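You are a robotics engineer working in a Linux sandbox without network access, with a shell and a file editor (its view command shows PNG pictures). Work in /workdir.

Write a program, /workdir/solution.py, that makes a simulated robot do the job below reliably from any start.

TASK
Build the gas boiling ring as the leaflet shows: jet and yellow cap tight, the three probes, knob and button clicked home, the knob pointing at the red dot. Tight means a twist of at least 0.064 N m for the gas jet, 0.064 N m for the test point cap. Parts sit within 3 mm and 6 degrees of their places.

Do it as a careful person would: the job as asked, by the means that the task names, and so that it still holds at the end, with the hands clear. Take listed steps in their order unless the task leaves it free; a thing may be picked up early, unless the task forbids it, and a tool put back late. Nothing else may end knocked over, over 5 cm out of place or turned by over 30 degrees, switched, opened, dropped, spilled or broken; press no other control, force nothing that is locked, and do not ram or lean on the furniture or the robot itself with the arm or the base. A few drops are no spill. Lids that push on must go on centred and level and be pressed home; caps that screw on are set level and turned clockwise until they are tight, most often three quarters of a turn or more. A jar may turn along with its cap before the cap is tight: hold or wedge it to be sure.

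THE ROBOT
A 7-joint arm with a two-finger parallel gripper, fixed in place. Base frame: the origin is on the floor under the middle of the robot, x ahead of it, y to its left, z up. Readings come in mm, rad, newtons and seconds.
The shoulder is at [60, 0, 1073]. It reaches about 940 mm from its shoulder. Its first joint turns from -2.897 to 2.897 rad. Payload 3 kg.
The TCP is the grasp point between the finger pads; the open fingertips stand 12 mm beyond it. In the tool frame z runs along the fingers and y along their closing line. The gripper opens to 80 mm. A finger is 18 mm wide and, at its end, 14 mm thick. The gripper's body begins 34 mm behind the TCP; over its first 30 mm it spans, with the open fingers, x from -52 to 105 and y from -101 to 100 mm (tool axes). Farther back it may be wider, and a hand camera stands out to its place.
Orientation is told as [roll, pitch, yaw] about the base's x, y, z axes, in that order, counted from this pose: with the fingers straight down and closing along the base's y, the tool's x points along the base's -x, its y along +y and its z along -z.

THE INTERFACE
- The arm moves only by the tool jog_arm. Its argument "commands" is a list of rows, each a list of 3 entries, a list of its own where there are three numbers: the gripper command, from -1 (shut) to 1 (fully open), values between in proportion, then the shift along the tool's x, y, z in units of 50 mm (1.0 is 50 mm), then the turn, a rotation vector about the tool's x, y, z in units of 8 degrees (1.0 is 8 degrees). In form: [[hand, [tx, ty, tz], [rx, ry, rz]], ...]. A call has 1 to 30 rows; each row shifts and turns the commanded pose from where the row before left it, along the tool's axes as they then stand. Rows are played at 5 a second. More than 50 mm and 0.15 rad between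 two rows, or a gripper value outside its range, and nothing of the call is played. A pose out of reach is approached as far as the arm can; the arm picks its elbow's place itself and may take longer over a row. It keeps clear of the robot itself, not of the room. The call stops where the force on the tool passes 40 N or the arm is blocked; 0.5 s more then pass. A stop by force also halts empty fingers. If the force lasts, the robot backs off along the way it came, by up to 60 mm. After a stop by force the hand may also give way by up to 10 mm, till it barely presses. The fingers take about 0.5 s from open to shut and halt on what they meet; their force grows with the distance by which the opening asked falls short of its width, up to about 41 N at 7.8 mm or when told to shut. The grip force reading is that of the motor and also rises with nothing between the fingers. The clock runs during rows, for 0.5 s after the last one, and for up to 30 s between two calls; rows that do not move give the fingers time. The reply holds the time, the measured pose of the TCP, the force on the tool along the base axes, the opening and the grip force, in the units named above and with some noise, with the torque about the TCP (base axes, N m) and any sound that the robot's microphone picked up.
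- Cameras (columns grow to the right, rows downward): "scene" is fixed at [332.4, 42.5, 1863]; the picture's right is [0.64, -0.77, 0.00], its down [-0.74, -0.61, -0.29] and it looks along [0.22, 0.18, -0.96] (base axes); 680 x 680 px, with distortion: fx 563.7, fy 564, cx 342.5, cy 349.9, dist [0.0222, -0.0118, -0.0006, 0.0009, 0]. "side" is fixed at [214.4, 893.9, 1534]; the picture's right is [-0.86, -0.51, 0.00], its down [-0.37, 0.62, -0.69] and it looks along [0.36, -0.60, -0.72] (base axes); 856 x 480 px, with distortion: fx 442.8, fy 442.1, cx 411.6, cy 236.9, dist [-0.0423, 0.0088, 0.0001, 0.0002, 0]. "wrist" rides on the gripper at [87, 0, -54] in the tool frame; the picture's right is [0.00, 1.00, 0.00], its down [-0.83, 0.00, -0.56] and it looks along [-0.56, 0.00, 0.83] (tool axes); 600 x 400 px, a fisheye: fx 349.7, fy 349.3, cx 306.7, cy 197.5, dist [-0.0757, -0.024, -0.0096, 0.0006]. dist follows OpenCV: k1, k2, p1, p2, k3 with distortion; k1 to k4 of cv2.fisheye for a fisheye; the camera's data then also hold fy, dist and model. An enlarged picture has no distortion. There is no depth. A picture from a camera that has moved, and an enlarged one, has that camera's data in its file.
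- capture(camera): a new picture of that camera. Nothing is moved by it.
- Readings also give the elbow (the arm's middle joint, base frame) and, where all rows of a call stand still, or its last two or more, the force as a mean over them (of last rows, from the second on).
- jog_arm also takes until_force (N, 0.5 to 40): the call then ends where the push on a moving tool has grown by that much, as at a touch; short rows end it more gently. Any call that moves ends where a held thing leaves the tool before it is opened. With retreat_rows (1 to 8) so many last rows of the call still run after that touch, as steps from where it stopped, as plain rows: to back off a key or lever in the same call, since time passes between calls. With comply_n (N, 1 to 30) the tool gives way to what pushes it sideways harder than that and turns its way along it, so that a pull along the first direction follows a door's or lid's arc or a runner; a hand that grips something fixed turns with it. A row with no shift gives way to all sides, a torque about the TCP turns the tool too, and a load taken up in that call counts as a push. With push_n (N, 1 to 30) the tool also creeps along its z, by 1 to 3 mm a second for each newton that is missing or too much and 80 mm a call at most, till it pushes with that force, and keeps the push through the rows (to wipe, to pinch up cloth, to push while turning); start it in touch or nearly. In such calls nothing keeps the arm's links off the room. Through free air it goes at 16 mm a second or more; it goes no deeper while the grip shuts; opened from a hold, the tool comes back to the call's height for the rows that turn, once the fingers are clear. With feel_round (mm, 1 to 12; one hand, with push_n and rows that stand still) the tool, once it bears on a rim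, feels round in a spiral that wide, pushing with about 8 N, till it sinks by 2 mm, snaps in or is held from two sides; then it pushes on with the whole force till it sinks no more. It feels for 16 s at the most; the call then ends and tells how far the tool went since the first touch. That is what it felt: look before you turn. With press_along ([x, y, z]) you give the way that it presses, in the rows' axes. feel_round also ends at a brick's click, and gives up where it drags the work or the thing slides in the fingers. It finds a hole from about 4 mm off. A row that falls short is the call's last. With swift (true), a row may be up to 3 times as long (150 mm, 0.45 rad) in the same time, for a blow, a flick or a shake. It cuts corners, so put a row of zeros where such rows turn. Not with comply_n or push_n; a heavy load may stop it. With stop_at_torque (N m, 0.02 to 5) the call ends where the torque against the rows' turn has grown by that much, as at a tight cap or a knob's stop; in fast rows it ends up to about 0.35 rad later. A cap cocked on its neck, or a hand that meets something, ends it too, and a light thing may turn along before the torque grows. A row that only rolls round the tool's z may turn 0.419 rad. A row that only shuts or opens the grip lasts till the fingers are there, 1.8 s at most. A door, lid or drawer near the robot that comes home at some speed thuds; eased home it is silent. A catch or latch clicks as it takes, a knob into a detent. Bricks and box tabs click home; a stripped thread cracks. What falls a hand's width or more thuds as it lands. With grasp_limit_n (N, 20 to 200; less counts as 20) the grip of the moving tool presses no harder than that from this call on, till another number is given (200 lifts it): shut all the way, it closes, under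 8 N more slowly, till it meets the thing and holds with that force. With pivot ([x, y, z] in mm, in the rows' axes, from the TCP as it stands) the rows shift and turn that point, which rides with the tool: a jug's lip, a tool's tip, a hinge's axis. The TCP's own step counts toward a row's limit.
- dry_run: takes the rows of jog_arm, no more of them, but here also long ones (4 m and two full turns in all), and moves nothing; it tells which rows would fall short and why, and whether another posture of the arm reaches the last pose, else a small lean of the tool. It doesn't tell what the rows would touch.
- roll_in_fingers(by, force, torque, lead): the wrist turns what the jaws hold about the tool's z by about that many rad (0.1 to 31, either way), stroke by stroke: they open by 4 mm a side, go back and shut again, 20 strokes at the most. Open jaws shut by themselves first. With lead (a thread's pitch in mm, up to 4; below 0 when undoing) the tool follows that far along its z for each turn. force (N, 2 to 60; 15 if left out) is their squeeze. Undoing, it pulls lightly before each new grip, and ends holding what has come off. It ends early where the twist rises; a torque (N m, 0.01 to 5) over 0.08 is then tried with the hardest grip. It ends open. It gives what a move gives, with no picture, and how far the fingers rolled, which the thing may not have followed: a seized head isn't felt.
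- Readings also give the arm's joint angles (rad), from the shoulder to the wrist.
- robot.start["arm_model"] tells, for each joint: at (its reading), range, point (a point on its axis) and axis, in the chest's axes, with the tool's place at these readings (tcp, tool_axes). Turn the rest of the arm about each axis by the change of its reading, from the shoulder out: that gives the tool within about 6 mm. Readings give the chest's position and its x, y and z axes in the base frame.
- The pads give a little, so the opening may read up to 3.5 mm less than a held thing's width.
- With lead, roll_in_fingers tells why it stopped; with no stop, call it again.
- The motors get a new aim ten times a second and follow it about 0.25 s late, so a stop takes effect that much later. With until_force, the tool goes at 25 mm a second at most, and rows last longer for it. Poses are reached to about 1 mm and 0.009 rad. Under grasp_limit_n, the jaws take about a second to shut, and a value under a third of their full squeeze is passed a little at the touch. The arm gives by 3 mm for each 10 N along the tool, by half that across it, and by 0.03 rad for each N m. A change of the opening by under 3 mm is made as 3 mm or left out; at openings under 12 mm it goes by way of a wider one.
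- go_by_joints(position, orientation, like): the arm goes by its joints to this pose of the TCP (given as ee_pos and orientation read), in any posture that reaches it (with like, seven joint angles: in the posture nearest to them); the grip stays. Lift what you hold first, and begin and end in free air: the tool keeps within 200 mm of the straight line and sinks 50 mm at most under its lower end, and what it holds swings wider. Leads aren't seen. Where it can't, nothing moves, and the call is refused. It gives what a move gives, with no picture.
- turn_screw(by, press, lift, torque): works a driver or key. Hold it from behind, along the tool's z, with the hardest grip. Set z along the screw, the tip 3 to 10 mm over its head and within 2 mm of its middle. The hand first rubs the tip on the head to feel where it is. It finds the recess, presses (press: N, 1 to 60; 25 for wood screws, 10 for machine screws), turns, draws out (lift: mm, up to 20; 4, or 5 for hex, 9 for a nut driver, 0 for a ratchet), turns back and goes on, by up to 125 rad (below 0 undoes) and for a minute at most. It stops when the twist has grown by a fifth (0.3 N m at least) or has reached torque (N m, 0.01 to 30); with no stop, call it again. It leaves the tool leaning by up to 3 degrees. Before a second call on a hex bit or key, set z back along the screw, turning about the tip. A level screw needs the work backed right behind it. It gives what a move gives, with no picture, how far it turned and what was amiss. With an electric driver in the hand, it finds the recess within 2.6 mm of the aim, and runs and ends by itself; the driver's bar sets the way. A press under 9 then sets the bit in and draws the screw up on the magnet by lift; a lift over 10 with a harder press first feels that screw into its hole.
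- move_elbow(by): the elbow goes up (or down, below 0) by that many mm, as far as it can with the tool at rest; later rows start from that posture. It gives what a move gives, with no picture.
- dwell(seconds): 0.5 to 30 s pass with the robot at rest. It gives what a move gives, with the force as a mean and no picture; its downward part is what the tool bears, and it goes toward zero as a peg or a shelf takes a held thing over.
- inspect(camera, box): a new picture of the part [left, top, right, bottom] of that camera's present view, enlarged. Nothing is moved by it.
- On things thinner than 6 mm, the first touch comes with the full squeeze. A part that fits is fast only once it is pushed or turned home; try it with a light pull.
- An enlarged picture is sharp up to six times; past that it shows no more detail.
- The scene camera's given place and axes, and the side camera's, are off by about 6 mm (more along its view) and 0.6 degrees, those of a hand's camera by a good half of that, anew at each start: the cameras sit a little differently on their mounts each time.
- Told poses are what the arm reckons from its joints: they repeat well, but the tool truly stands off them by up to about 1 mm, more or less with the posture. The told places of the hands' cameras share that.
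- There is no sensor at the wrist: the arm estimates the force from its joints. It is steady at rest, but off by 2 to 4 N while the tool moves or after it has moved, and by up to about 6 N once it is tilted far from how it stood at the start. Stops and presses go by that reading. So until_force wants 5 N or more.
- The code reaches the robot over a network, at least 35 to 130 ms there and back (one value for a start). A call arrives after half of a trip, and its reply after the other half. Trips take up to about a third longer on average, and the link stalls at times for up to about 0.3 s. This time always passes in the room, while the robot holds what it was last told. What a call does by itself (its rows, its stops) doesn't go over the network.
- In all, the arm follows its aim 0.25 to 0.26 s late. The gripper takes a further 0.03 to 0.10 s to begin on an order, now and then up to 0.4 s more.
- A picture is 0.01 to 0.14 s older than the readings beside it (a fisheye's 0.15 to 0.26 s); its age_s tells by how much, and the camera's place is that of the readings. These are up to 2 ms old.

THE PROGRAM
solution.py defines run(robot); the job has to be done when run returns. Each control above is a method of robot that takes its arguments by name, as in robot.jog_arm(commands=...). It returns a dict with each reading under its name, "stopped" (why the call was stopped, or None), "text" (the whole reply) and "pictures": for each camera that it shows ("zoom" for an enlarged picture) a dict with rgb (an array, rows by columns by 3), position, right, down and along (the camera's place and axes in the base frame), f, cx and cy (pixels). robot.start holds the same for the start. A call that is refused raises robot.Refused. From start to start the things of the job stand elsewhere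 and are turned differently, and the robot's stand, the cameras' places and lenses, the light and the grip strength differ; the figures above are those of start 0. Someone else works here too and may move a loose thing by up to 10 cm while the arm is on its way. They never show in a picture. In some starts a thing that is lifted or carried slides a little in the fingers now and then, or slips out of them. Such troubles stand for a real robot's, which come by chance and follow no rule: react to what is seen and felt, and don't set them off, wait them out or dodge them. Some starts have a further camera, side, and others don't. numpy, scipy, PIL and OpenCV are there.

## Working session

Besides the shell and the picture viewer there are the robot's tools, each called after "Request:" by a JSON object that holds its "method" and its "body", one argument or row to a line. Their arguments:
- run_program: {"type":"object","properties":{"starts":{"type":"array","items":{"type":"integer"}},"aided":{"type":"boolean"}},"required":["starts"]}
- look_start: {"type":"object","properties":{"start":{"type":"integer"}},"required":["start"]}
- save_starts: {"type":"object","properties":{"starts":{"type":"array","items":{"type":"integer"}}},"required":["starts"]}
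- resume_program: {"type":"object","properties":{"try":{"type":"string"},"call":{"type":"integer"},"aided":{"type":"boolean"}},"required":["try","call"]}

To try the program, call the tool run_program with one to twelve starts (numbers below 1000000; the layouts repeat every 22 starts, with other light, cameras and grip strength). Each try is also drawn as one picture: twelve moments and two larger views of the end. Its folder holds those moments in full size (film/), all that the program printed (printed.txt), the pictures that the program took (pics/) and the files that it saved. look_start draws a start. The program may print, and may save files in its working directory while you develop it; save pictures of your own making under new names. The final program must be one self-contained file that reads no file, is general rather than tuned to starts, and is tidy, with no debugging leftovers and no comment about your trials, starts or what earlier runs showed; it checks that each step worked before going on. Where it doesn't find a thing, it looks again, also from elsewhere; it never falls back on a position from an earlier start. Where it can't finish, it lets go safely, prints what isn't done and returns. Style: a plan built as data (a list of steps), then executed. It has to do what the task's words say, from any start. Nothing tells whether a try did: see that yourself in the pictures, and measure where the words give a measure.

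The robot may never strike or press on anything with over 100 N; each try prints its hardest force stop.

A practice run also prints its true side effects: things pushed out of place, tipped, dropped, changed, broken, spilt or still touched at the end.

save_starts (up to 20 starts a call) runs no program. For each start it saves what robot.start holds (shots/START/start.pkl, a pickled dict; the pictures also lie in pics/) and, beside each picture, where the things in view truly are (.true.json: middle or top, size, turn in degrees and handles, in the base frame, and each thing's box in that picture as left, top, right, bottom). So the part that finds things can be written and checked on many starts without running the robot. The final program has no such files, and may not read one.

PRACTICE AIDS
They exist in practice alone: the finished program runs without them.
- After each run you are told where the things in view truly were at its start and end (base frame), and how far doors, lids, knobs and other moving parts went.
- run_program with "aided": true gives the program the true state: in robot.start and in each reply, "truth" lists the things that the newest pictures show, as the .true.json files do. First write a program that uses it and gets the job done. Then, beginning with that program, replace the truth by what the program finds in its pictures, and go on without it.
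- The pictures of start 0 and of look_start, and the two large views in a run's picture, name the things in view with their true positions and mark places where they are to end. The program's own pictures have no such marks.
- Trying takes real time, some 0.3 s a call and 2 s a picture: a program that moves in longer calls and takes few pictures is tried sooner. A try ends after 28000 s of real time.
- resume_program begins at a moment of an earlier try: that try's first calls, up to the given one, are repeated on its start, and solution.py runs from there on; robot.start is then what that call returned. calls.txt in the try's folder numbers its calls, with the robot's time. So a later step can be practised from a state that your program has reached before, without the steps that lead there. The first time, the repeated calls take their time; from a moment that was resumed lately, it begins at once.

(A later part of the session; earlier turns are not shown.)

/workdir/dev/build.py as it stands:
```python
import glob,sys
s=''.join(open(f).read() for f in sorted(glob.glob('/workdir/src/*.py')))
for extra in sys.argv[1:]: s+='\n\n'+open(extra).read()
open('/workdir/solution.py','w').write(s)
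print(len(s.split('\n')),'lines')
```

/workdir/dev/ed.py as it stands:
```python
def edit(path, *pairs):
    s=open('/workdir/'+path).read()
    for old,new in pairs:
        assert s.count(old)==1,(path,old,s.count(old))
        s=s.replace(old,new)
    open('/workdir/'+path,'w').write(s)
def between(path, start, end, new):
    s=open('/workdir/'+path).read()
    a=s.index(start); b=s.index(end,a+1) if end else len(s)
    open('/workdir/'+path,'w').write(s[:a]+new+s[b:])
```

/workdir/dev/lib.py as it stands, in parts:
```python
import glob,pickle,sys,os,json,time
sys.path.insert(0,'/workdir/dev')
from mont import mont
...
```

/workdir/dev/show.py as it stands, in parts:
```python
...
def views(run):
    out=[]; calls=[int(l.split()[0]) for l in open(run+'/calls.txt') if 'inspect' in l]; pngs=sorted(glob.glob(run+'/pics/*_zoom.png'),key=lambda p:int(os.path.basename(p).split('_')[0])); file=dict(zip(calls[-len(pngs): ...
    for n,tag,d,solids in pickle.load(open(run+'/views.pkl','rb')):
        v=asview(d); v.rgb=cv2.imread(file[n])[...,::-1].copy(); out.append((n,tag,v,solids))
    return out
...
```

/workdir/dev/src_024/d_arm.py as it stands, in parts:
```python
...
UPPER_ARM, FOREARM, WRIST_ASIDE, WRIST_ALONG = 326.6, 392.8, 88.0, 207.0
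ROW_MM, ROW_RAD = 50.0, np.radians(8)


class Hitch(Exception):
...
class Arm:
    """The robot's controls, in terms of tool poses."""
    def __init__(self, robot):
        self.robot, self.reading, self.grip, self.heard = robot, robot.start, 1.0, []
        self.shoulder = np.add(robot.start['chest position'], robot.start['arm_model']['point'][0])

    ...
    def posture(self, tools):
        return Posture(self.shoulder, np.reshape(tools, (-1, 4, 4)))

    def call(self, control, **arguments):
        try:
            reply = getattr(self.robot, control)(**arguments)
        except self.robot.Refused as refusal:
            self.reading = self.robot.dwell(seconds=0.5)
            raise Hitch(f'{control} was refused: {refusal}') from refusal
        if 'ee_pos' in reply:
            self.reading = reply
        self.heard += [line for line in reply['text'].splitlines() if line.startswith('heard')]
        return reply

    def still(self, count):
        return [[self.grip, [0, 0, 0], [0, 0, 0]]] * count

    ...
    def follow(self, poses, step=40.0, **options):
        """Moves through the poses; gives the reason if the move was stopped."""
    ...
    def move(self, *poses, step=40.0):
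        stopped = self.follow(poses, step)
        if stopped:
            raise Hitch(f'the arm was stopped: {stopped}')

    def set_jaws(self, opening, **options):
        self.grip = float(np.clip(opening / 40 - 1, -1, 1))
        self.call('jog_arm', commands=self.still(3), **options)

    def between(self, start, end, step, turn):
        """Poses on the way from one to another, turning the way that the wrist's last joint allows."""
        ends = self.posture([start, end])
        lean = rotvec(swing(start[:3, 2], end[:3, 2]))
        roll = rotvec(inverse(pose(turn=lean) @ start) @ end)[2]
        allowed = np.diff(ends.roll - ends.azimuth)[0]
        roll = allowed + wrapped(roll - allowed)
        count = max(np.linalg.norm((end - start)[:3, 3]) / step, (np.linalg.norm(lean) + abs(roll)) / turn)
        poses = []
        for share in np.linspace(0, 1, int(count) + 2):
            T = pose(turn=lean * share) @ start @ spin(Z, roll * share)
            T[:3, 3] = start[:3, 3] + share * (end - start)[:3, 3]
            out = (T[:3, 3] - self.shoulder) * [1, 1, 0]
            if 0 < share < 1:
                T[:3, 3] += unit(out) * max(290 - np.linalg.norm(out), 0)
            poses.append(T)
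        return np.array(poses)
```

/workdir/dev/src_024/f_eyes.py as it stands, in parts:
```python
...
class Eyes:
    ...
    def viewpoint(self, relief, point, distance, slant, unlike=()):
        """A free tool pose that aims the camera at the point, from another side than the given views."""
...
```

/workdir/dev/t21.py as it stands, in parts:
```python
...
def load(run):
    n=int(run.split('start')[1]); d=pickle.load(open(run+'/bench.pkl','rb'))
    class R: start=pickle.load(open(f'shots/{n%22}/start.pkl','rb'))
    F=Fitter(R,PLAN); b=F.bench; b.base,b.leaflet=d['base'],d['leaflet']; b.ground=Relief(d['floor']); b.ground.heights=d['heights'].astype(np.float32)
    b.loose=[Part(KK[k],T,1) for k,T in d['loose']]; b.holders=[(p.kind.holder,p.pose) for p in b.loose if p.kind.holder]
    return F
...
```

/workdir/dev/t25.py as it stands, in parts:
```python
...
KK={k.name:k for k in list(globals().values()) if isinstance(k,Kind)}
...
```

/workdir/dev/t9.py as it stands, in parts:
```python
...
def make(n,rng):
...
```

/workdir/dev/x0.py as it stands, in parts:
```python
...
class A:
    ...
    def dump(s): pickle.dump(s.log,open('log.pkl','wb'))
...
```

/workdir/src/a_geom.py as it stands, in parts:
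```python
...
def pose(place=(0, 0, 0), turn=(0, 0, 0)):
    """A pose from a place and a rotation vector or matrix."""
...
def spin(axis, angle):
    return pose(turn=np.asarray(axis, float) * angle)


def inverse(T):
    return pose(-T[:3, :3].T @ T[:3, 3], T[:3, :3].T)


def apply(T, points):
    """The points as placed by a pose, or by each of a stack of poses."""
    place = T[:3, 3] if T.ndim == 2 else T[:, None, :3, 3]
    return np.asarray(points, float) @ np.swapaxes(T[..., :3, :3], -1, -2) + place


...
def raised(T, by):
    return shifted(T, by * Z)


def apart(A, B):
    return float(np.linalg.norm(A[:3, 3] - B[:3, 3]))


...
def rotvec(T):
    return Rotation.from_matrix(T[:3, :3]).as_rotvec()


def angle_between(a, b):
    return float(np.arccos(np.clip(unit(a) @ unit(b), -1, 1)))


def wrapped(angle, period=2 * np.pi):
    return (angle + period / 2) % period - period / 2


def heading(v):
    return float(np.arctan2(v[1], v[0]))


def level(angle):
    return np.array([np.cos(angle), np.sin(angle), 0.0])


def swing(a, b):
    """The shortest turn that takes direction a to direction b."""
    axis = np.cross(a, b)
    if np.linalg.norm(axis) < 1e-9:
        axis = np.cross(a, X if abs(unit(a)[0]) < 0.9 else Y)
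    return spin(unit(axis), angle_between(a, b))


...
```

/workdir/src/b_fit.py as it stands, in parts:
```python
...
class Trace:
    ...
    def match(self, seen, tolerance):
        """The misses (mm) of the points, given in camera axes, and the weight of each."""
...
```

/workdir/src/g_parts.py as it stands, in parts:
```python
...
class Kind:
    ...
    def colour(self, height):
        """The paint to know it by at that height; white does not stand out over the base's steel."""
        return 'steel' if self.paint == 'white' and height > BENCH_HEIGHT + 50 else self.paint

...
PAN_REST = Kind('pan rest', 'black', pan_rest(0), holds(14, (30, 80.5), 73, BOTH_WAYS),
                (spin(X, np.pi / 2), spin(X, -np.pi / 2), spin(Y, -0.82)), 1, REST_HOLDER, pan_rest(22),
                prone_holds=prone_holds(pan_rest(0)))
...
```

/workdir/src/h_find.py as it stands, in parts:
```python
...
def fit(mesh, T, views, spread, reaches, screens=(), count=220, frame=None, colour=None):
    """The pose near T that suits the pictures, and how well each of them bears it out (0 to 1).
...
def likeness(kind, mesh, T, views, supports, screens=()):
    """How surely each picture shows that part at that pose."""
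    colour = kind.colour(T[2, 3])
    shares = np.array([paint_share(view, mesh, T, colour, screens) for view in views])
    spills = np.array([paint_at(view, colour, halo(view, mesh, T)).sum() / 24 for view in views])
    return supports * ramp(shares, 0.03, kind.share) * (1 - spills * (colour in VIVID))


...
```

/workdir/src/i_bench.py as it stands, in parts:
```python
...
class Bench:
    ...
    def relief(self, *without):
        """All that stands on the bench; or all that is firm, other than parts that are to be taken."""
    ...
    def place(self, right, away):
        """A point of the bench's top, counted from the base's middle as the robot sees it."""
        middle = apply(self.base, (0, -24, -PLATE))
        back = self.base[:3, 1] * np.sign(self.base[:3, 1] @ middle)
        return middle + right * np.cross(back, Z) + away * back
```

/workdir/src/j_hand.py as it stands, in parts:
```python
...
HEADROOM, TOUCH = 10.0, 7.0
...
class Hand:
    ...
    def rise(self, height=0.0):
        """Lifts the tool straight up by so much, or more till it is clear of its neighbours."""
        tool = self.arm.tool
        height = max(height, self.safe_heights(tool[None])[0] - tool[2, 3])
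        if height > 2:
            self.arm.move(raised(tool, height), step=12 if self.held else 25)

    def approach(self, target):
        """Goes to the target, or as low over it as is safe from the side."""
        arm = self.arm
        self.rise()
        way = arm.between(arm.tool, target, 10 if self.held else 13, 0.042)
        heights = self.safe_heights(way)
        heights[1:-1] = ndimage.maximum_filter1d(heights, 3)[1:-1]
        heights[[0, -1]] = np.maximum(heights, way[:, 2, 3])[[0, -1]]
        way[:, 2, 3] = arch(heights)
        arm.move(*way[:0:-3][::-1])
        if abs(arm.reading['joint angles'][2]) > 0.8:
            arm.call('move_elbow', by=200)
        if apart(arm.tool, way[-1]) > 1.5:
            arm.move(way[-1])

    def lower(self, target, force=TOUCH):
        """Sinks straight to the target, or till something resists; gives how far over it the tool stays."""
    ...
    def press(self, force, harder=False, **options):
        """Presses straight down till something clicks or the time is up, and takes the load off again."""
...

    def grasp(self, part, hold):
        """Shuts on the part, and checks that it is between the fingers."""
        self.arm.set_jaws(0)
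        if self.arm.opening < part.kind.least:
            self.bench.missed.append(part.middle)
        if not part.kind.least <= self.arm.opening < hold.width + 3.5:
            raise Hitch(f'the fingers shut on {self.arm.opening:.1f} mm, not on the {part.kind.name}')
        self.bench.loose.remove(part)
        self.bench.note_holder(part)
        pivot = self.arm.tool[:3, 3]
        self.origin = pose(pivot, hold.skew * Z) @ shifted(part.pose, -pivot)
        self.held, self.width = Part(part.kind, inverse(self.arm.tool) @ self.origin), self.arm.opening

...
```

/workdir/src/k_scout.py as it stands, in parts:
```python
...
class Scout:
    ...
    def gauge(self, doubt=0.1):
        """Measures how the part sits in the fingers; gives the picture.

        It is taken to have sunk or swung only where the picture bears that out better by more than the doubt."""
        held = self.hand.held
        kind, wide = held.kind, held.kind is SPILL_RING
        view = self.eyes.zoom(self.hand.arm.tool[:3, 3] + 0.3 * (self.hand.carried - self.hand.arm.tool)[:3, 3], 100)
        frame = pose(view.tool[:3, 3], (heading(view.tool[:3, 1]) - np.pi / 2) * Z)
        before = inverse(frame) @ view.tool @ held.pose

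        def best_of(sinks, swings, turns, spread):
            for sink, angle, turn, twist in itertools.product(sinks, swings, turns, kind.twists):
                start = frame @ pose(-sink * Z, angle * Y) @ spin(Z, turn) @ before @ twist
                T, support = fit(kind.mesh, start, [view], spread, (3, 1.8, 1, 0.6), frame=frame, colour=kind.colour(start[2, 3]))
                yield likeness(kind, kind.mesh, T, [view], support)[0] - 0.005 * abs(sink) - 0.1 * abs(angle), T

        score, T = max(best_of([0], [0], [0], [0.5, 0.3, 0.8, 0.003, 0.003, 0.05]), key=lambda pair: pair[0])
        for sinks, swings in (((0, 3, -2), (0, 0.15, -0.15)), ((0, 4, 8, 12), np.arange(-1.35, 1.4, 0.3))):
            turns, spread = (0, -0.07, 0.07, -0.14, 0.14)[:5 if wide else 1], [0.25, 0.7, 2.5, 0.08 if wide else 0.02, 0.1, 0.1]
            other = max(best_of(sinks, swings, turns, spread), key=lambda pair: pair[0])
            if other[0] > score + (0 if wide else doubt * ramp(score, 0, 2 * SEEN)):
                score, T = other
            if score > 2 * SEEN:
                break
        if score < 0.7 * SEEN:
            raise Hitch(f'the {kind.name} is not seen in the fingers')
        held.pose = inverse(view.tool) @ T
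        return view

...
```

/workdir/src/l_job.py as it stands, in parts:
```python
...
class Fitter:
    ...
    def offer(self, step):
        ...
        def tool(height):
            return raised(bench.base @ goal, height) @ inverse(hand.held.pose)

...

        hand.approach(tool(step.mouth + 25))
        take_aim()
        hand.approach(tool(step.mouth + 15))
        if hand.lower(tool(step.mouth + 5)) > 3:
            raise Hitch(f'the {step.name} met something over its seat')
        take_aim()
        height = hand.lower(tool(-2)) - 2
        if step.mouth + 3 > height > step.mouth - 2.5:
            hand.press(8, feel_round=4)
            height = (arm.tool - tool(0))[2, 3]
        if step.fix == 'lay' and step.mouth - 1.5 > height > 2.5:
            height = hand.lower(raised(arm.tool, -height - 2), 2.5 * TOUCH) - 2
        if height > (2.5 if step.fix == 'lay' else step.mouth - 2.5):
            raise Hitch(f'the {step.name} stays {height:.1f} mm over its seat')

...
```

Request:
{"method": "resume_program", "body": {
  "try": "runs/029_start10",
  "call": 76
}}

```text
start 10: the program ran to its end; ended at 198 s after 2 calls; force stops 0; side effects: none; picture: runs/030_start10/film.png
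truly, at the start (base frame, mm): gas boiling ring middle [560.0, 230.0, 788.0], turned -92.0 degrees; spill ring middle [597.0, 545.0, 757.0], turned -90.0 degrees; burner body middle [497.0, 773.0, 762.0], turned 17.0 degrees; flame ring middle [424.0, 533.0, 757.0], turned 50.0 degrees; burner cap middle [416.0, 408.0, 754.0], turned -158.0 degrees; pan rest middle [668.0, 17.0, 787.0], turned -4.0 degrees; pan rest middle [664.0, -42.0, 787.0], turned -4.0 degrees; pan rest middle [659.0, -102.0, 787.0], turned -4.0 degrees; pan rest middle [655.0, -162.0, 787.0], turned -4.0 degrees; knob bezel middle [461.0, 40.0, 752.0], turned -13.0 degrees; gas jet middle [536.0, -165.0, 755.0], turned 84.0 degrees; igniter middle [566.0, -35.0, 774.0], turned -94.0 degrees; thermocouple middle [561.0, -90.0, 776.0], turned -94.0 degrees; pilot burner middle [570.0, 20.0, 773.0], turned -94.0 degrees; gas knob middle [398.0, -35.0, 758.0], turned 95.0 degrees; spark button middle [505.0, -111.0, 756.0], turned -94.0 degrees
truly, at the end (base frame, mm): gas boiling ring middle [560.0, 230.0, 788.0], turned -92.0 degrees; spill ring middle [597.0, 545.0, 757.0], turned -90.0 degrees; burner body middle [497.0, 773.0, 762.0], turned 17.0 degrees; flame ring middle [424.0, 533.0, 757.0], turned 50.0 degrees; burner cap middle [416.0, 408.0, 754.0], turned -158.0 degrees; pan rest middle [668.0, 17.0, 787.0], turned -4.0 degrees; pan rest middle [664.0, -42.0, 787.0], turned -4.0 degrees; pan rest middle [659.0, -102.0, 787.0], turned -4.0 degrees; pan rest middle [655.0, -162.0, 787.0], turned -4.0 degrees; knob bezel middle [461.0, 40.0, 752.0], turned -13.0 degrees; gas jet middle [536.0, -165.0, 755.0], turned 84.0 degrees; igniter middle [566.0, -35.0, 774.0], turned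 -94.0 degrees; thermocouple middle [561.0, -90.0, 776.0], turned -94.0 degrees; pilot burner middle [570.0, 20.0, 773.0], turned -94.0 degrees; gas knob middle [398.0, -35.0, 758.0], turned 95.0 degrees; spark button middle [505.0, -111.0, 756.0], turned -94.0 degrees
dict_keys(['stopped', 'text', 'clock', 'ee_pos', 'orientation', 'force', 'mean force', 'torque', 'grip_width', 'finger_force', 'joint angles', 'elbow', "joints allow a turn about the tool's z of", 'chest position', 'chest axes', 'pictures', 'arm_model'])
[493.2, -168.8, 843.3] [-0.047, -0.328, 0.347] [2.37, -0.447, -2.876, 2.112, -2.833, -0.367, 1.979] [224.0, -129.9, 1324.0]
clock: 197.8
ee_pos: [451.3, -152.2, 1049.8]
orientation: [-0.004, -0.004, -0.375]
force: [0.4, 0.1, 1.9]
torque: [-0.04, -0.03, 0.14]
grip_width: 38.9
finger_force: 0.1
joint angles: [-0.485, -0.367, 0.11, 2.513, 0.044, 0.988, -0.03]
elbow: [31.9, 25.1, 1397.0]
chest position: [-0.0, 0.2, 1073.1]
chest axes: [[1.0, 0.0, 0.0], [0.0, 1.0, 0.0], [0.0, 0.0, 1.0]]
```

```bash
cd /workdir && grep -c "out of reach" runs/02[3489]_*/trace.txt; grep -h "out of reach" runs/02[348]_*/trace.txt runs/029_start{0,9,11}/trace.txt | cut -c1-260 | head -8; cat > dev/x1.py <<'EOF'
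def run(robot):
    np.set_printoptions(precision=1,suppress=True)
    arm=Arm(robot); arm.grip=-1.0
    def say(t): print(t,arm.tool[:3,3],np.degrees(rotvec(inverse(T0)@arm.tool)),arm.reading['force'],arm.reading['torque'],arm.reading['stopped'])
    T0=arm.tool; say('start')
    arm.follow([raised(T0,-32)],2.0,until_force=7); say('touch')
    for k in range(2):
        try:
            arm.follow([raised(arm.tool,max(T0[2,3]-33-arm.tool[2,3],-40))],1.5,until_force=20,comply_n=4); say('comply')
        except Hitch as e: print(e)
    arm.set_jaws(25); say('open')
    arm.move(raised(arm.tool,40))
EOF
python dev/build.py dev/x1.py
```

```text
runs/023_start11/trace.txt:0
runs/023_start19/trace.txt:0
runs/023_start5/trace.txt:0
runs/023_start8/trace.txt:0
runs/024_start19/trace.txt:0
runs/024_start2/trace.txt:0
runs/024_start4/trace.txt:0
runs/024_start8/trace.txt:0
runs/028_start0/trace.txt:0
runs/028_start1/trace.txt:0
runs/028_start6/trace.txt:0
runs/028_start7/trace.txt:0
runs/029_start0/trace.txt:0
runs/029_start10/trace.txt:109
runs/029_start11/trace.txt:0
runs/029_start9/trace.txt:4
[573]     jog_arm {} [241.5, -227.8, 937.4] F [-1.3, 3.1, -0.8] w 23.0 ['out of reach, approached as far as the arm can: row 5 (row 5: joint 2, 4 at its end (1 is at the shoulder); short by 21.0 mm and 0.105 rad)']
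[575]     jog_arm {} [241.6, -227.6, 937.4] F [0.3, 0.4, 0.2] w 23.0 ['out of reach, approached as far as the arm can: row 1 (row 1: joint 2, 4 at its end (1 is at the shoulder); short by 29.0 mm and 0.122 rad)']
[578]     jog_arm {} [244.2, -227.7, 936.2] F [-0.3, 1.1, -0.6] w 29.9 ['out of reach, approached as far as the arm can: row 1 (row 1: joint 2, 4 at its end (1 is at the shoulder); short by 12.0 mm and 0.052 rad)']
[580]     jog_arm {} [244.7, -227.1, 936.2] F [-1.6, 1.6, 1.7] w 29.9 ['out of reach, approached as far as the arm can: row 1 (row 1: joint 2, 4 at its end (1 is at the shoulder); short by 34.0 mm and 0.105 rad)']
2148 lines
```

Request:
{"method": "resume_program", "body": {
  "try": "runs/029_start11",
  "call": 443
}}

```text
start 11: the program ran to its end; ended at 970 s after 5 calls; force stops 0; side effects: none; picture: runs/031_start11/film.png
truly, at the start (base frame, mm): gas boiling ring middle [669.0, 240.0, 788.0], turned -90.0 degrees; spill ring middle [703.0, 563.0, 757.0], turned -22.0 degrees; burner body middle [505.0, 724.0, 762.0], turned 101.0 degrees; flame ring middle [484.0, 558.0, 754.0], turned 120.0 degrees; burner cap middle [486.0, 451.0, 749.0], turned -136.0 degrees; pan rest middle [746.0, 39.0, 787.0], turned 3.0 degrees; pan rest middle [750.0, -21.0, 787.0], turned 3.0 degrees; pan rest middle [753.0, -80.0, 787.0], turned 3.0 degrees; pan rest middle [757.0, -140.0, 787.0], turned 3.0 degrees; knob bezel middle [492.0, -132.0, 749.0], turned 174.0 degrees; gas jet middle [694.0, -175.0, 755.0], turned 29.0 degrees; igniter middle [651.0, -26.0, 774.0], turned -87.0 degrees; thermocouple middle [655.0, -81.0, 776.0], turned -87.0 degrees; pilot burner middle [648.0, 28.0, 773.0], turned -87.0 degrees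; gas knob middle [544.0, -48.0, 762.0], turned 44.0 degrees; spark button middle [647.0, -119.0, 756.0], turned -3.0 degrees
truly, at the end (base frame, mm): gas boiling ring middle [669.0, 240.0, 788.0], turned -90.0 degrees; spill ring middle [685.0, 239.0, 819.0], turned 92.0 degrees; burner body middle [684.0, 240.0, 832.0], turned 172.0 degrees; flame ring middle [684.0, 240.0, 856.0], turned 180.0 degrees; burner cap middle [684.0, 240.0, 868.0], turned 166.0 degrees; pan rest middle [738.0, 186.0, 849.0], turned -45.0 degrees; pan rest middle [739.0, 295.0, 849.0], turned 45.0 degrees; pan rest middle [629.0, 295.0, 849.0], turned 135.0 degrees; pan rest middle [635.0, 191.0, 858.0], turned -135.0 degrees; knob bezel middle [492.0, -133.0, 749.0], turned 174.0 degrees; gas jet middle [684.0, 240.0, 832.0], turned -164.0 degrees; igniter middle [684.0, 284.0, 837.0], turned 179.0 degrees; thermocouple middle [640.0, 241.0, 838.0], turned -169.0 degrees; pilot burner middle [683.0, 196.0, 835.0], turned 7.0 degrees; gas knob middle [543.0, -48.0, 762.0], turned 44.0 degrees; spark button middle [647.0, -119.0, 756.0], turned -3.0 degrees
start [605.4 161.  918.2] [0. 0. 0.] [-2.0, -0.2, -0.6] [0.14, -0.22, 0.18] None
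touch [605.7 161.4 908.2] [-0.  -0.   0.1] [-1.3, -0.4, 0.6] [0.06, -0.13, 0.23] stopped in row 9: the force on the tool changed by as much as was asked; the commanded pose now lies on the row's line, as far along as the tool got
comply [606.8 162.4 907.5] [-0.  -0.   0.1] [-2.3, 0.7, -0.4] [-0.06, -0.23, 0.16] stopped in row 10: the force on the tool changed by as much as was asked; the commanded pose now lies on the row's line, as far along as the tool got
comply [608.8 164.  907. ] [0.1 0.3 0.1] [-2.2, -0.3, -0.7] [0.03, -0.21, 0.17] stopped in row 9: the force on the tool changed by as much as was asked; the commanded pose now lies on the row's line, as far along as the tool got
open [608.8 164.1 907. ] [0.1 0.3 0.1] [-2.0, -0.4, -0.3] [0.09, -0.24, 0.17] None
```

```bash
cd /workdir && cat > dev/x1.py <<'EOF'
def run(robot):
    np.set_printoptions(precision=1,suppress=True)
    arm=Arm(robot); arm.grip=-1.0
    def say(t): print(t,arm.tool[:3,3],np.degrees(rotvec(inverse(T0)@arm.tool)),arm.reading['force'],bool(arm.reading['stopped']))
    T0=arm.tool; say('start')
    arm.follow([raised(T0,-36)],2.0,until_force=7); say('touch')
    for k in range(6):
        foot=np.r_[T0[:2,3],arm.tool[2,3]-73]
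        arm.move(pose(foot)@swing(arm.tool[:3,3]-foot,Z)@pose(-foot)@arm.tool); say('lean')
        s=arm.follow([raised(arm.tool,T0[2,3]-36-arm.tool[2,3])],2,until_force=12); say('down')
        if arm.tool[2,3]<T0[2,3]-32: break
    arm.set_jaws(25); say('open')
    arm.move(raised(arm.tool,40))
EOF
python dev/build.py dev/x1.py
```

```text
2149 lines
```

Request:
{"method": "resume_program", "body": {
  "try": "runs/029_start11",
  "call": 443
}}

```text
start 11: the program ran to its end; ended at 981 s after 15 calls; force stops 0; side effects: none; picture: runs/032_start11/film.png
truly, at the start (base frame, mm): gas boiling ring middle [669.0, 240.0, 788.0], turned -90.0 degrees; spill ring middle [703.0, 563.0, 757.0], turned -22.0 degrees; burner body middle [505.0, 724.0, 762.0], turned 101.0 degrees; flame ring middle [484.0, 558.0, 754.0], turned 120.0 degrees; burner cap middle [486.0, 451.0, 749.0], turned -136.0 degrees; pan rest middle [746.0, 39.0, 787.0], turned 3.0 degrees; pan rest middle [750.0, -21.0, 787.0], turned 3.0 degrees; pan rest middle [753.0, -80.0, 787.0], turned 3.0 degrees; pan rest middle [757.0, -140.0, 787.0], turned 3.0 degrees; knob bezel middle [492.0, -132.0, 749.0], turned 174.0 degrees; gas jet middle [694.0, -175.0, 755.0], turned 29.0 degrees; igniter middle [651.0, -26.0, 774.0], turned -87.0 degrees; thermocouple middle [655.0, -81.0, 776.0], turned -87.0 degrees; pilot burner middle [648.0, 28.0, 773.0], turned -87.0 degrees; gas knob middle [544.0, -48.0, 762.0], turned 44.0 degrees; spark button middle [647.0, -119.0, 756.0], turned -3.0 degrees
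truly, at the end (base frame, mm): gas boiling ring middle [669.0, 240.0, 788.0], turned -90.0 degrees; spill ring middle [685.0, 239.0, 819.0], turned 92.0 degrees; burner body middle [684.0, 240.0, 832.0], turned 172.0 degrees; flame ring middle [684.0, 240.0, 856.0], turned 180.0 degrees; burner cap middle [684.0, 240.0, 868.0], turned 166.0 degrees; pan rest middle [738.0, 186.0, 849.0], turned -45.0 degrees; pan rest middle [739.0, 295.0, 849.0], turned 45.0 degrees; pan rest middle [629.0, 295.0, 849.0], turned 135.0 degrees; pan rest middle [635.0, 191.0, 858.0], turned -135.0 degrees; knob bezel middle [492.0, -133.0, 749.0], turned 174.0 degrees; igniter middle [684.0, 284.0, 837.0], turned 179.0 degrees; thermocouple middle [640.0, 241.0, 838.0], turned -169.0 degrees; pilot burner middle [683.0, 196.0, 835.0], turned 7.0 degrees; gas knob middle [543.0, -48.0, 762.0], turned 44.0 degrees; spark button middle [647.0, -119.0, 756.0], turned -3.0 degrees; test point cap middle [547.0, 321.0, 823.0], turned 11.0 degrees
start [605.7 160.9 918.4] [0. 0. 0.] [-2.0, -0.2, -0.6] False
touch [605.9 161.1 908. ] [0. 0. 0.] [-1.4, 0.9, -0.6] True
lean [605.8 161.1 908. ] [0. 0. 0.] [-1.1, 1.0, -0.9] False
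down [605.8 161.3 908. ] [0. 0. 0.] [-1.9, 1.2, 0.1] True
lean [604.8 159.8 908.2] [-0.2 -0.6  0.1] [-1.8, 0.9, 0.8] False
down [604.9 160.  908.2] [-0.1 -0.3  0.1] [-1.8, 0.8, 1.2] True
lean [605.4 161.5 907.9] [-0.   0.4  0.1] [-0.7, -0.5, 0.3] False
down [605.6 161.7 907.8] [-0.   0.4  0.1] [-1.2, -0.5, 2.0] True
lean [606.4 160.3 907.8] [-0.6  0.2  0. ] [-1.0, -0.3, 1.2] False
down [606.4 160.6 907.8] [-0.7  0.5  0. ] [-1.0, 0.5, 1.6] True
lean [604.9 160.3 908.1] [-0.2 -0.2  0.1] [-1.3, 1.2, 1.3] False
down [605.3 160.7 908. ] [-0.2  0.1  0.1] [-1.3, 0.7, 1.4] True
lean [605.3 160.6 908. ] [-0.2  0.1  0.1] [-1.2, 0.9, 0.3] False
down [605.6 160.9 907.9] [-0.3  0.5  0.2] [-1.2, 0.7, 0.8] True
open [605.6 160.8 907.9] [-0.  -0.   0.2] [-0.9, 0.1, 0.7] False
```

Request:
{"method": "resume_program", "body": {
  "try": "runs/029_start11",
  "call": 501
}}

```text
start 11: the program ran to its end; ended at 1064 s after 15 calls; force stops 0; side effects: none; picture: runs/033_start11/film.png
truly, at the start (base frame, mm): gas boiling ring middle [669.0, 240.0, 788.0], turned -90.0 degrees; spill ring middle [703.0, 563.0, 757.0], turned -22.0 degrees; burner body middle [505.0, 724.0, 762.0], turned 101.0 degrees; flame ring middle [484.0, 558.0, 754.0], turned 120.0 degrees; burner cap middle [486.0, 451.0, 749.0], turned -136.0 degrees; pan rest middle [746.0, 39.0, 787.0], turned 3.0 degrees; pan rest middle [750.0, -21.0, 787.0], turned 3.0 degrees; pan rest middle [753.0, -80.0, 787.0], turned 3.0 degrees; pan rest middle [757.0, -140.0, 787.0], turned 3.0 degrees; knob bezel middle [492.0, -132.0, 749.0], turned 174.0 degrees; gas jet middle [694.0, -175.0, 755.0], turned 29.0 degrees; igniter middle [651.0, -26.0, 774.0], turned -87.0 degrees; thermocouple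 middle [655.0, -81.0, 776.0], turned -87.0 degrees; pilot burner middle [648.0, 28.0, 773.0], turned -87.0 degrees; gas knob middle [544.0, -48.0, 762.0], turned 44.0 degrees; spark button middle [647.0, -119.0, 756.0], turned -3.0 degrees
truly, at the end (base frame, mm): gas boiling ring middle [669.0, 240.0, 788.0], turned -90.0 degrees; spill ring middle [685.0, 239.0, 819.0], turned 92.0 degrees; burner body middle [684.0, 240.0, 832.0], turned 172.0 degrees; flame ring middle [684.0, 240.0, 856.0], turned 180.0 degrees; burner cap middle [684.0, 240.0, 868.0], turned 166.0 degrees; pan rest middle [738.0, 186.0, 849.0], turned -45.0 degrees; pan rest middle [739.0, 295.0, 849.0], turned 45.0 degrees; pan rest middle [629.0, 295.0, 849.0], turned 135.0 degrees; pan rest middle [634.0, 191.0, 858.0], turned -135.0 degrees; knob bezel middle [492.0, -133.0, 749.0], turned 174.0 degrees; igniter middle [684.0, 284.0, 837.0], turned 179.0 degrees; thermocouple middle [640.0, 241.0, 838.0], turned -169.0 degrees; pilot burner middle [683.0, 196.0, 835.0], turned 7.0 degrees; gas knob middle [543.0, -48.0, 762.0], turned 44.0 degrees; spark button middle [647.0, -119.0, 756.0], turned -3.0 degrees; test point cap middle [547.0, 321.0, 823.0], turned 11.0 degrees
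start [606.2 161.1 916.1] [0. 0. 0.] [-2.0, 0.5, -0.7] False
touch [606.1 161.5 906.3] [0. 0. 0.] [-2.1, -0.2, 0.0] True
lean [606.4 160.5 906.2] [-0.5 -0.2 -0. ] [-1.6, 0.6, 0.9] False
down [606.4 160.6 906.2] [-0.4 -0.1  0.1] [-0.9, -0.3, 1.1] True
lean [606.5 160.7 906.2] [-0.4 -0.1 -0. ] [-1.1, -0.2, 0.0] False
down [606.2 161.7 906.2] [-0.3 -0.2  0.1] [-1.6, 0.6, 1.0] True
lean [605.6 160.5 906.2] [-0.2 -0.2  0.1] [-0.8, 0.3, 0.8] False
down [605.8 160.8 906.1] [-0.3  0.  -0.2] [-1.9, -1.0, 1.2] True
lean [605.9 160.9 906.1] [-0.3  0.  -0.2] [-1.8, -1.2, 0.3] False
down [606.5 161.  906.1] [-0.3 -0.1 -0.2] [-1.9, -0.2, 1.8] True
lean [606.5 161.  906.1] [-0.3 -0.1 -0.2] [-1.8, -0.3, 0.8] False
down [606.3 161.1 906.1] [-0.3 -0.1 -0.2] [-1.7, 0.1, 0.8] True
lean [606.3 161.1 906.1] [-0.3 -0.1 -0.2] [-1.9, 0.0, 0.4] False
down [606.2 161.2 906.1] [-0.3 -0.1 -0.2] [-3.0, -0.2, 2.1] True
open [606.3 161.2 906.1] [-0.3 -0.1 -0.2] [-2.4, -0.3, 0.7] False
```

```bash
cd /workdir && cat > dev/x1.py <<'EOF'
def run(robot):
    np.set_printoptions(precision=1,suppress=True)
    arm=Arm(robot); arm.grip=-1.0
    def say(t): print(t,arm.tool[:3,3],np.degrees(rotvec(inverse(T0)@arm.tool)),arm.reading['force'],(arm.reading['stopped'] or '')[:150])
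    T0=arm.tool; say('start')
    arm.follow([raised(T0,-36)],2.0,until_force=7); say('touch')
    arm.call('jog_arm', commands=arm.still(12), push_n=8, press_along=(arm.tool[:3, :3].T @ -Z).tolist(), feel_round=8); say('feel')
    for k in range(3):
        foot=np.r_[T0[:2,3],arm.tool[2,3]-73]
        arm.move(pose(foot)@swing(arm.tool[:3,3]-foot,Z)@pose(-foot)@arm.tool); say('lean')
        s=arm.follow([raised(arm.tool,T0[2,3]-36-arm.tool[2,3])],2,until_force=12); say('down')
        if arm.tool[2,3]<T0[2,3]-32: break
    arm.set_jaws(25); say('open')
    arm.move(raised(arm.tool,40))
EOF
python dev/build.py dev/x1.py
```

```text
2150 lines
```

Request:
{"method": "resume_program", "body": {
  "try": "runs/029_start11",
  "call": 501
}}

```text
start 11: the program ran to its end; ended at 1062 s after 6 calls; force stops 0; side effects: none; picture: runs/034_start11/film.png
truly, at the start (base frame, mm): gas boiling ring middle [669.0, 240.0, 788.0], turned -90.0 degrees; spill ring middle [703.0, 563.0, 757.0], turned -22.0 degrees; burner body middle [505.0, 724.0, 762.0], turned 101.0 degrees; flame ring middle [484.0, 558.0, 754.0], turned 120.0 degrees; burner cap middle [486.0, 451.0, 749.0], turned -136.0 degrees; pan rest middle [746.0, 39.0, 787.0], turned 3.0 degrees; pan rest middle [750.0, -21.0, 787.0], turned 3.0 degrees; pan rest middle [753.0, -80.0, 787.0], turned 3.0 degrees; pan rest middle [757.0, -140.0, 787.0], turned 3.0 degrees; knob bezel middle [492.0, -132.0, 749.0], turned 174.0 degrees; gas jet middle [694.0, -175.0, 755.0], turned 29.0 degrees; igniter middle [651.0, -26.0, 774.0], turned -87.0 degrees; thermocouple middle [655.0, -81.0, 776.0], turned -87.0 degrees; pilot burner middle [648.0, 28.0, 773.0], turned -87.0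 degrees; gas knob middle [544.0, -48.0, 762.0], turned 44.0 degrees; spark button middle [647.0, -119.0, 756.0], turned -3.0 degrees
truly, at the end (base frame, mm): gas boiling ring middle [669.0, 240.0, 788.0], turned -90.0 degrees; spill ring middle [685.0, 239.0, 819.0], turned 92.0 degrees; burner body middle [684.0, 240.0, 832.0], turned 172.0 degrees; flame ring middle [684.0, 240.0, 856.0], turned 180.0 degrees; burner cap middle [684.0, 240.0, 868.0], turned 166.0 degrees; pan rest middle [738.0, 186.0, 849.0], turned -45.0 degrees; pan rest middle [739.0, 295.0, 849.0], turned 45.0 degrees; pan rest middle [629.0, 295.0, 849.0], turned 135.0 degrees; pan rest middle [628.0, 186.0, 849.0], turned -135.0 degrees; knob bezel middle [492.0, -133.0, 749.0], turned 174.0 degrees; igniter middle [684.0, 284.0, 837.0], turned 179.0 degrees; thermocouple middle [640.0, 241.0, 838.0], turned -169.0 degrees; pilot burner middle [683.0, 196.0, 835.0], turned 7.0 degrees; gas knob middle [543.0, -48.0, 762.0], turned 44.0 degrees; spark button middle [647.0, -119.0, 756.0], turned -3.0 degrees; test point cap middle [547.0, 321.0, 823.0], turned 11.0 degrees
start [606.5 161.  916.3] [0. 0. 0.] [-2.0, 0.5, -0.7] 
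touch [606.8 161.4 906.1] [0. 0. 0.] [-2.2, 0.4, 0.8] stopped in row 9: the force on the tool changed by as much as was asked; the commanded pose now lies on the row's line, as far along as the tool got
feel [608.  165.  894.3] [-0.1 -1.8  0.4] [-0.3, 0.8, -1.4] stopped in row 12: it sank and bears again, or is held from two sides; the commanded pose is now the measured one
lean [606.7 161.2 894.2] [-1.6 -4.7  0.4] [0.0, 1.2, -1.6] 
down [606.8 160.8 883.4] [-1.5 -4.8  0.6] [-4.6, 0.2, 6.5] 
open [606.8 160.8 883.3] [-1.5 -4.8  0.6] [-1.4, 0.4, 1.0]
```

```bash
cd /workdir && cat > dev/t27.py <<'EOF'
# gauge on recorded first gauges after a grasp; believed pose perturbed by known slides
from t25 import *
def gcases(pattern):
  for run in sorted(sum((glob.glob(p) for p in pattern),[])):
    L=open(run+'/trace.txt').read().split('\n'); R={}; fresh=False
    for l in L:
        if ' grasp ' in l: fresh=True
        m=re.match(r'\[(\d+)\]\s+gauge \[(.*?)\] \[(.*?)\] (\S+) (\S+) n\d+ at \[(.*?)\] tilt (\d+) err \[(.*?)\] truetilt (\d+)',l)
        if m:
            if fresh and int(m[9])<3: R[int(m[1])]=(np.array(m[2].split(),float),np.array(m[3].split(),float))
            fresh=False
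    for n,tag,v,solids in views(run):
        if tag=='gauge' and n in R and KK[solids[0][0]].holder:
            after=inverse(v.tool)@solids[0][1]; before=pose(after[:3,3]-R[n][0],pose(turn=-np.radians(R[n][1]))[:3,:3]@after[:3,:3])
            yield run[5:],n,v,KK[solids[0][0]],before
def scores(view,kind,held,spreads):
    frame = pose(view.tool[:3, 3], (heading(view.tool[:3, 1]) - np.pi / 2) * Z)
    before = inverse(frame) @ view.tool @ held
    def best_of(sinks, swings, spread, reaches=(3, 1.8, 1, 0.6)):
        for sink, angle in itertools.product(sinks, swings):
            start = frame @ pose(-sink * Z, angle * Y) @ before
            T, support = fit(kind.mesh, start, [view], spread, reaches, frame=frame, colour=kind.colour(start[2, 3]))
            yield likeness(kind, kind.mesh, T, [view], support)[0] - 0.005 * abs(sink) - 0.1 * abs(angle), inverse(view.tool)@T
    out=[max(best_of([0],[0],s),key=lambda p:p[0]) for s in spreads]
    out.append(max(best_of((0,3,-2),(0,.15,-.15),[0.25,0.7,2.5,0.02,0.1,0.1]),key=lambda p:p[0]))
    out.append(max(best_of((0,3,-2),(0,.15,-.15),[0.5,0.7,2.5,0.02,0.06,0.1]),key=lambda p:p[0]))
    return out
if __name__=='__main__':
  S=[[0.5,0.3,0.8,0.003,0.003,0.05],[0.8,0.7,1.2,0.02,0.003,0.1],[1.2,0.7,1.5,0.02,0.01,0.1]]
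  rows=[]
  for run,n,v,k,held in gcases(['runs/028_*','runs/029_start[019]','runs/029_start11']):
    for sink,sw in ((0,0),(3,0),(0,.1),(0,-.1),(2,.2)):
        frame = pose(v.tool[:3, 3], (heading(v.tool[:3, 1]) - np.pi / 2) * Z)
        believed=inverse(v.tool)@frame@pose(sink*Z,sw*Y)@inverse(frame)@v.tool@held
        o=scores(v,k,believed,S)
        rows.append((run,n,k.name,sink,sw,[(s,(inverse(held)@T)[:3,3],np.degrees(angle_between(T[:3,2],held[:3,2]))) for s,T in o]))
  pickle.dump(rows,open('/tmp/g.pkl','wb'))
EOF
time python dev/t27.py; cat > dev/t28.py <<'EOF'
import pickle,numpy as np
np.set_printoptions(precision=2,suppress=True,linewidth=170)
rows=pickle.load(open('/tmp/g.pkl','rb'))
for grp in ('pan rest','probe'):
  for case in ((0,0),(3,0),(0,.1),(0,-.1),(2,.2)):
    R=[r for r in rows if (r[2]=='pan rest')==(grp=='pan rest') and r[3:5]==case]; out=f'{grp} {case} n{len(R)} '
    for null,alt,doubt in ((0,3,.1),(1,3,.1),(1,3,.06),(2,3,.06),(2,4,.06),(2,4,.03),(2,4,-1)):
        e=[]
        for r in R:
            a,b=r[5][null],r[5][alt]; c=b if b[0]>a[0]+doubt*np.clip(a[0]/.3,0,1) else a
            e.append(np.linalg.norm(c[1][:2]))
        out+=f'| {np.mean(e):.1f} {np.max(e):4.1f} {np.sum(np.array(e)>2):2d} '
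    print(out)
EOF
python dev/t28.py
```

```text
pan rest (0, 0) n27 | 0.8  2.8  1 | 0.6  1.8  0 | 0.8  2.8  1 | 0.8  2.8  1 | 0.8  2.8  1 | 0.9  2.8  1 | 1.0  2.9  2 
pan rest (3, 0) n27 | 1.4  9.5  4 | 1.4  9.5  4 | 1.4  9.5  4 | 1.3  9.5  4 | 1.3 11.3  2 | 1.3 11.3  2 | 1.4 11.3  2 
pan rest (0, 0.1) n27 | 1.6  5.5  5 | 1.8  7.1  6 | 1.6  5.5  5 | 1.6  5.5  5 | 1.8  4.9  8 | 1.8  4.9  8 | 1.8  4.9  8 
pan rest (0, -0.1) n27 | 2.1  7.2  9 | 2.4  7.6  9 | 2.1  7.6  9 | 2.1  7.8  9 | 2.2  7.8  9 | 2.3  8.4  9 | 2.1  8.4  9 
pan rest (2, 0.2) n27 | 1.4  4.1  6 | 1.9 14.6  7 | 1.4  4.1  6 | 1.4  4.1  6 | 2.0 14.9 10 | 1.5  4.2  9 | 1.5  4.2  9 
probe (0, 0) n20 | 1.4  6.4  4 | 0.9  3.4  2 | 1.4  6.4  4 | 1.2  3.4  3 | 1.0  2.5  2 | 1.1  2.5  2 | 1.3  4.7  3 
probe (3, 0) n20 | 1.2  5.5  3 | 1.2  5.5  3 | 1.3  5.5  3 | 1.3  5.5  3 | 1.3  5.4  3 | 1.3  5.4  3 | 1.5  5.4  4 
probe (0, 0.1) n20 | 1.1  2.7  2 | 1.1  2.7  2 | 1.1  2.7  2 | 1.1  2.7  2 | 1.3  3.1  3 | 1.3  3.1  3 | 1.3  3.1  3 
probe (0, -0.1) n20 | 1.6  3.4  5 | 1.6  3.8  5 | 1.6  3.8  5 | 1.6  3.4  5 | 1.6  3.8  5 | 1.5  3.4  5 | 1.5  3.4  5 
probe (2, 0.2) n20 | 1.4  6.6  3 | 1.6  6.8  3 | 1.4  6.6  3 | 1.4  6.3  3 | 2.0  7.0  4 | 1.7  7.0  3 | 1.3  6.9  2 
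real	1m6.948s
user	1m5.624s
sys	0m0.689s
```

```bash
cd /workdir && cat > /tmp/e.py <<'EOF'
import sys; sys.path.insert(0,'/workdir/dev')
from ed import *
edit('src/d_arm.py',
("ROW_MM, ROW_RAD = 50.0, np.radians(8)\n","ROW_MM, ROW_RAD = 50.0, np.radians(8)\nEASY_JOINTS = [-0.3, 0.0, 2.4, 0.0, 1.0, 0.0]\n"),
("        self.robot, self.reading, self.grip, self.heard = robot, robot.start, 1.0, []\n",
 "        self.robot, self.reading, self.grip, self.heard, self.wound = robot, robot.start, 1.0, [], False\n"),
("""            self.reading = reply
""","""            self.reading = reply
            self.wound |= 'out of reach' in reply['text']
"""))
between('src/d_arm.py','    def between(self',None,'''    def lift_elbow(self):
        """Brings the elbow back up where it has sunk to one side."""
        if abs(self.reading['joint angles'][2]) > 0.8:
            self.wound |= abs(self.call('move_elbow', by=200)['joint angles'][2]) > 1.5

    def unwind(self):
        """Lifts the hand high, and takes an arm that has run into its joints' ends back to an easy posture."""
        self.follow([raised(self.tool, max((self.shoulder - self.tool[:3, 3])[2], 0))], 25)
        azimuth, self.wound = heading(self.tool[:3, 3] - self.shoulder), False
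        self.call('go_by_joints', position=(self.shoulder + 420 * level(azimuth)).tolist(), orientation=[0, 0, azimuth],
                  like=[azimuth, *EASY_JOINTS])

    def between(self, start, end, step, turn):
        """Poses on the way from one to another: round the shoulder, and rolling the way that the last joint allows."""
        def swivel(angle):
            return pose(self.shoulder, angle * Z) @ pose(-self.shoulder)

        ends = self.posture([start, end])
        sweep, allowed = np.diff(ends.azimuth)[0], np.diff(ends.roll)[0]
        last = swivel(-sweep) @ end
        lean = rotvec(swing(start[:3, 2], last[:3, 2]))
        roll = allowed + wrapped(rotvec(inverse(pose(turn=lean) @ start) @ last)[2] - allowed)
        count = max(apart(start, end) * (1 + sweep ** 2 / 16) / step, (np.linalg.norm(lean) + abs(roll - sweep)) / turn)
        poses = []
        for share in np.linspace(0, 1, int(count) + 2):
            T = pose(turn=lean * share) @ start @ spin(Z, roll * share)
            T[:3, 3] = start[:3, 3] + share * (last - start)[:3, 3]
            poses.append(swivel(sweep * share) @ T)
        return np.array(poses)
''')
edit('src/j_hand.py',
("""        self.rise()
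        way = arm.between""","""        self.rise()
        if arm.wound:
            arm.unwind()
        way = arm.between"""),
("""        if abs(arm.reading['joint angles'][2]) > 0.8:
            arm.call('move_elbow', by=200)
""","""        arm.lift_elbow()
"""),
('''    def grasp(self, part, hold):''','''    def straighten(self, seat):
        """Leans the held part, whose foot has found the seat's mouth, till it stands right over the seat."""
        carried = self.carried
        foot, grip = np.r_[seat[:2, 3], carried[2, 3]], apply(carried, inverse(self.held.pose)[2, 3] * Z)
        tool = pose(foot) @ swing(grip - foot, Z) @ pose(-foot) @ self.arm.tool
        self.arm.move(tool)
        self.held.pose = inverse(tool) @ pose(foot, carried[:3, :3])

    def grasp(self, part, hold):'''))
edit('src/l_job.py',
('''        if step.mouth + 3 > height > step.mouth - 2.5:
            hand.press(8, feel_round=4)
            height = (arm.tool - tool(0))[2, 3]
        if step.fix == 'lay' and step.mouth - 1.5 > height > 2.5:
            height = hand.lower(raised(arm.tool, -height - 2), 2.5 * TOUCH) - 2
''','''        if step.kind.holder and height > step.mouth - 7:
            hand.press(8, feel_round=8 if step.kind is PAN_REST else 5)
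            if (arm.tool - tool(0))[2, 3] < height - 1.5:
                hand.straighten(bench.base @ goal)
            height = hand.lower(tool(-2)) - 2
        elif step.mouth + 3 > height > step.mouth - 2.5:
            hand.press(8, feel_round=4)
            height = (arm.tool - tool(0))[2, 3]
        if step.fix == 'lay' and step.mouth - 1.5 > height > 2.5:
            height = hand.lower(tool(-2) if step.kind.holder else raised(arm.tool, -height - 2), 2.5 * TOUCH) - 2
'''))
edit('src/k_scout.py',
("[0.5, 0.3, 0.8, 0.003, 0.003, 0.05]","[0.8, 0.7, 1.2, 0.02, 0.003, 0.1]"),
("""        held.pose = inverse(view.tool) @ T
""","""        T = inverse(view.tool) @ T
        held.pose = T if kind.order == 1 else T @ spin(Z, -rotvec(inverse(held.pose) @ T)[2])
"""))
EOF
python /tmp/e.py; grep -h -B2 offered runs/028*/trace.txt runs/029*/trace.txt | grep -E "lower|offered" | awk '{print $2,$3,$4,$5,$6}' | paste - - | grep -v "^lower [0-3]\.\|^lower -" | head -70 | cut -c1-60 | column -c 200
cat > dev/t29.py <<'EOF'
from t9 import *
F=make(10,None); arm=F.arm; rng=np.random.default_rng(0); R=F.bench.relief(); eyes=F.scout.eyes
tools=[]
for i in range(40):
    p=F.bench.place(rng.uniform(-550,550),rng.uniform(-280,150))
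    try: tools.append(eyes.viewpoint(R,p,rng.uniform(190,400),0.45,[type('V',(),dict(eye=p+rng.normal(size=3)))]))
    except Hitch: pass
bad=0; st=[]; steps=[]
for a,b in itertools.permutations(tools,2):
    w=arm.between(a,b,13,0.042); s=arm.posture(w).strain
    assert np.abs(w[-1]-b).max()<1e-4 and np.abs(w[0]-a).max()<1e-4
    bad+=np.isinf(s).any(); st.append(s.max()); steps.append((np.linalg.norm(np.diff(w[:,:3,3],axis=0),axis=1).max(),max(np.linalg.norm(rotvec(inverse(p)@q)) for p,q in zip(w[:-1:5],w[1::5]))))
print(len(st),bad,np.percentile(st,[50,90,99]),np.percentile(steps,[50,90,100],axis=0))
EOF
python dev/t29.py
```

```text
1560 0 [0.   0.17 0.26] [[13.04  0.03]
 [15.73  0.04]
 [18.18  0.04]]bash: column: command not found
```

```bash
cd /workdir && for f in runs/028*/trace.txt runs/029*/trace.txt; do grep -E "offered|STEP" $f | awk '/offered/{z=$NF; sub(/\]/,"",z); if(z=="") z=$(NF-1)} /STEP/{printf "%s:%s ", substr($3,1,3), z} END{print ""}'; done; grep -v "base 0\." runs/029_start0/trace.txt | grep -A22 "HITCH" | grep -v " seat \| lower -\?0\." | cut -c1-150 | head -60
```

```text
gas:3.4 tes:4. ign:0.8 the:0.3 pil:1.4 spi:0.8 bur:0. fla:-0.3 bur:-0.3 pan:-0.8 pan:-0.8 
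gas:3.5 tes:3.5 ign:9.2 the:0.6 pil:1.2 spi:0.4 bur:-0.1 fla:-0.2 bur:0.4 pan:-0.8 pan:-1.1 pan:-0.6 pan:-0.4 kno:-0.3 gas:1.6 spa:1.2 
gas:3.9 tes:3.8 ign:0.4 the:0.3 pil:1.6 spi:0.4 bur:-0.8 fla:-0.5 bur:-0.7 pan:-0.4 pan:-0.8 pan:-0.5 pan:-1.6 kno:-0.6 gas:1.7 spa:1.7 
gas:3.4 tes:3.2 ign:0.6 the:1.2 pil:2.6 spi:0.1 bur:-0.3 fla:-0.7 bur:0. pan:-0.2 pan:-0.3 pan:-0.6 pan:-1.5 kno:-0.6 gas:1.7 spa:0.6 
gas:3.4 tes:3.9 ign:0.5 the:0.7 pil:1.1 spi:0.6 bur:0.2 fla:-0.4 bur:0. pan:-0.8 pan:-1.2 pan:-0.9 pan:-1.3 kno:-0.2 gas:1.4 spa:1.6 
gas: 
gas:4.5 tes:4. ign:2.4 the:2.9 pil:1.6 spi:0.2 bur:0.3 fla:-0.7 bur:0.2 pan:-0.6 pan:-0.9 pan:-0.9 pan:-0.7 kno:-0.5 gas:2.5 spa:1.3 
gas:4.2 tes:3.5 ign:1. the:0.9 pil:1.2 spi:0.7 bur:-0.1 fla:-0.3 bur:0.4 pan:0.7 pan:0. pan:-0.6 pan:-1.6 pan:-1.6 kno:0.7 gas:1. spa:1. 
[437] HITCH the arm was stopped: stopped in row 5: the held thing left the tool; the commanded pose is now the measured one
[439]   RECOVERED False
[441]   REVIEWED ['pan rest 4', 'knob bezel', 'gas knob']
[443]   refine pan rest True 0.59 at [ 753.4 -134.6  786.8] tilt 2 err [-0.6  0.4 -0.2] truetilt 2
[443]   plan cost 2.2 at [ 0.   0.  65.5] hold lean 0 tool x [1. 0. 0.] z [ 0.  0. -1.]
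[446]   refine pan rest True 0.61 at [ 753.5 -135.   787. ] tilt 2 err [-0.5 -0.   0. ] truetilt 2
[446]   plan cost 2.2 at [-0.   0.  65.5] hold lean 0 tool x [1. 0. 0.] z [ 0.  0. -1.]
[452]   grasp 14.1/14 skew 0.0 [-0.8  0.3 65.9]
[456]   gauge [ 0.  -0.1  0.1] [ 0.  -0.   0.3] 0.45 0.53 n10 at [633.1 187.5 902.3] tilt 0 err [ 1.1  1.5 -0.7] truetilt 1
[461]   gauge [ 0.1 -0.   0.1] [ 0. -0.  0.] 0.38 0.45 n10 at [632.8 187.  881.8] tilt 0 err [ 0.8  1.  -0.2] truetilt 0
[465]   offered [-0.8 -0.1 -1.3]
[466]    MOVED pan rest [ 1.  1. -1.] tilt 1 2
[468] STEP pan rest 4 True clock 988 real 1121
[470]   refine knob bezel True 0.62 at [ 586.6 -238.1  744.8] tilt 0 err [-0.4 -0.1  0.8] truetilt 0
--
[509] HITCH the arm was stopped: stopped in row 11: the held thing left the tool; the commanded pose is now the measured one
[511]   RECOVERED False
[515]   REVIEWED ['gas knob', 'spark button']
[517]   refine gas knob False 1.00 at [533.  106.8 754.2] tilt 0 err [ 4.  28.8 -7.8] truetilt 0
[521] find_parts 21s wanted 1 found 1
[521]       gas knob 0.52 at [522.8  81.  756.8] tilt 1 err [-6.2  3.  -5.2] truetilt 0
[524]   refine gas knob True 0.36 at [528.9  77.4 759.9] tilt 11 err [-0.1 -0.6 -2.1] truetilt 0
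[524]   plan cost 1.3 at [ 0.  -0.  27.5] hold lean 15 tool x [0.  1.  0.2] z [-0.2  0.2 -1. ]
[527]   refine gas knob True 0.41 at [528.7  78.3 762.8] tilt 0 err [-0.3  0.3  0.8] truetilt 0
[527]   plan cost 1.5 at [-0.   0.  27.5] hold lean 15 tool x [-0.1  1.   0.3] z [-0.   0.3 -1. ]
[533]   grasp 11.1/10 skew 0.0 [-6.9  0.1 26.8]
[536]   gauge [0.4 0.  0.1] [ 0.1  0.  -0.4] 0.39 0.40 n10 at [555.9 250.9 868.5] tilt 1 err [-0.1  0.9  0.5] truetilt 0
[541]   gauge [ 0.2  0.  -0.2] [-0.  0.  0.] 0.35 0.37 n10 at [555.7 249.3 847.8] tilt 0 err [-0.3  0.3  0.8] truetilt 0
```

```bash
cd /workdir && python dev/build.py dev/trace.py
```

```text
2272 lines
```

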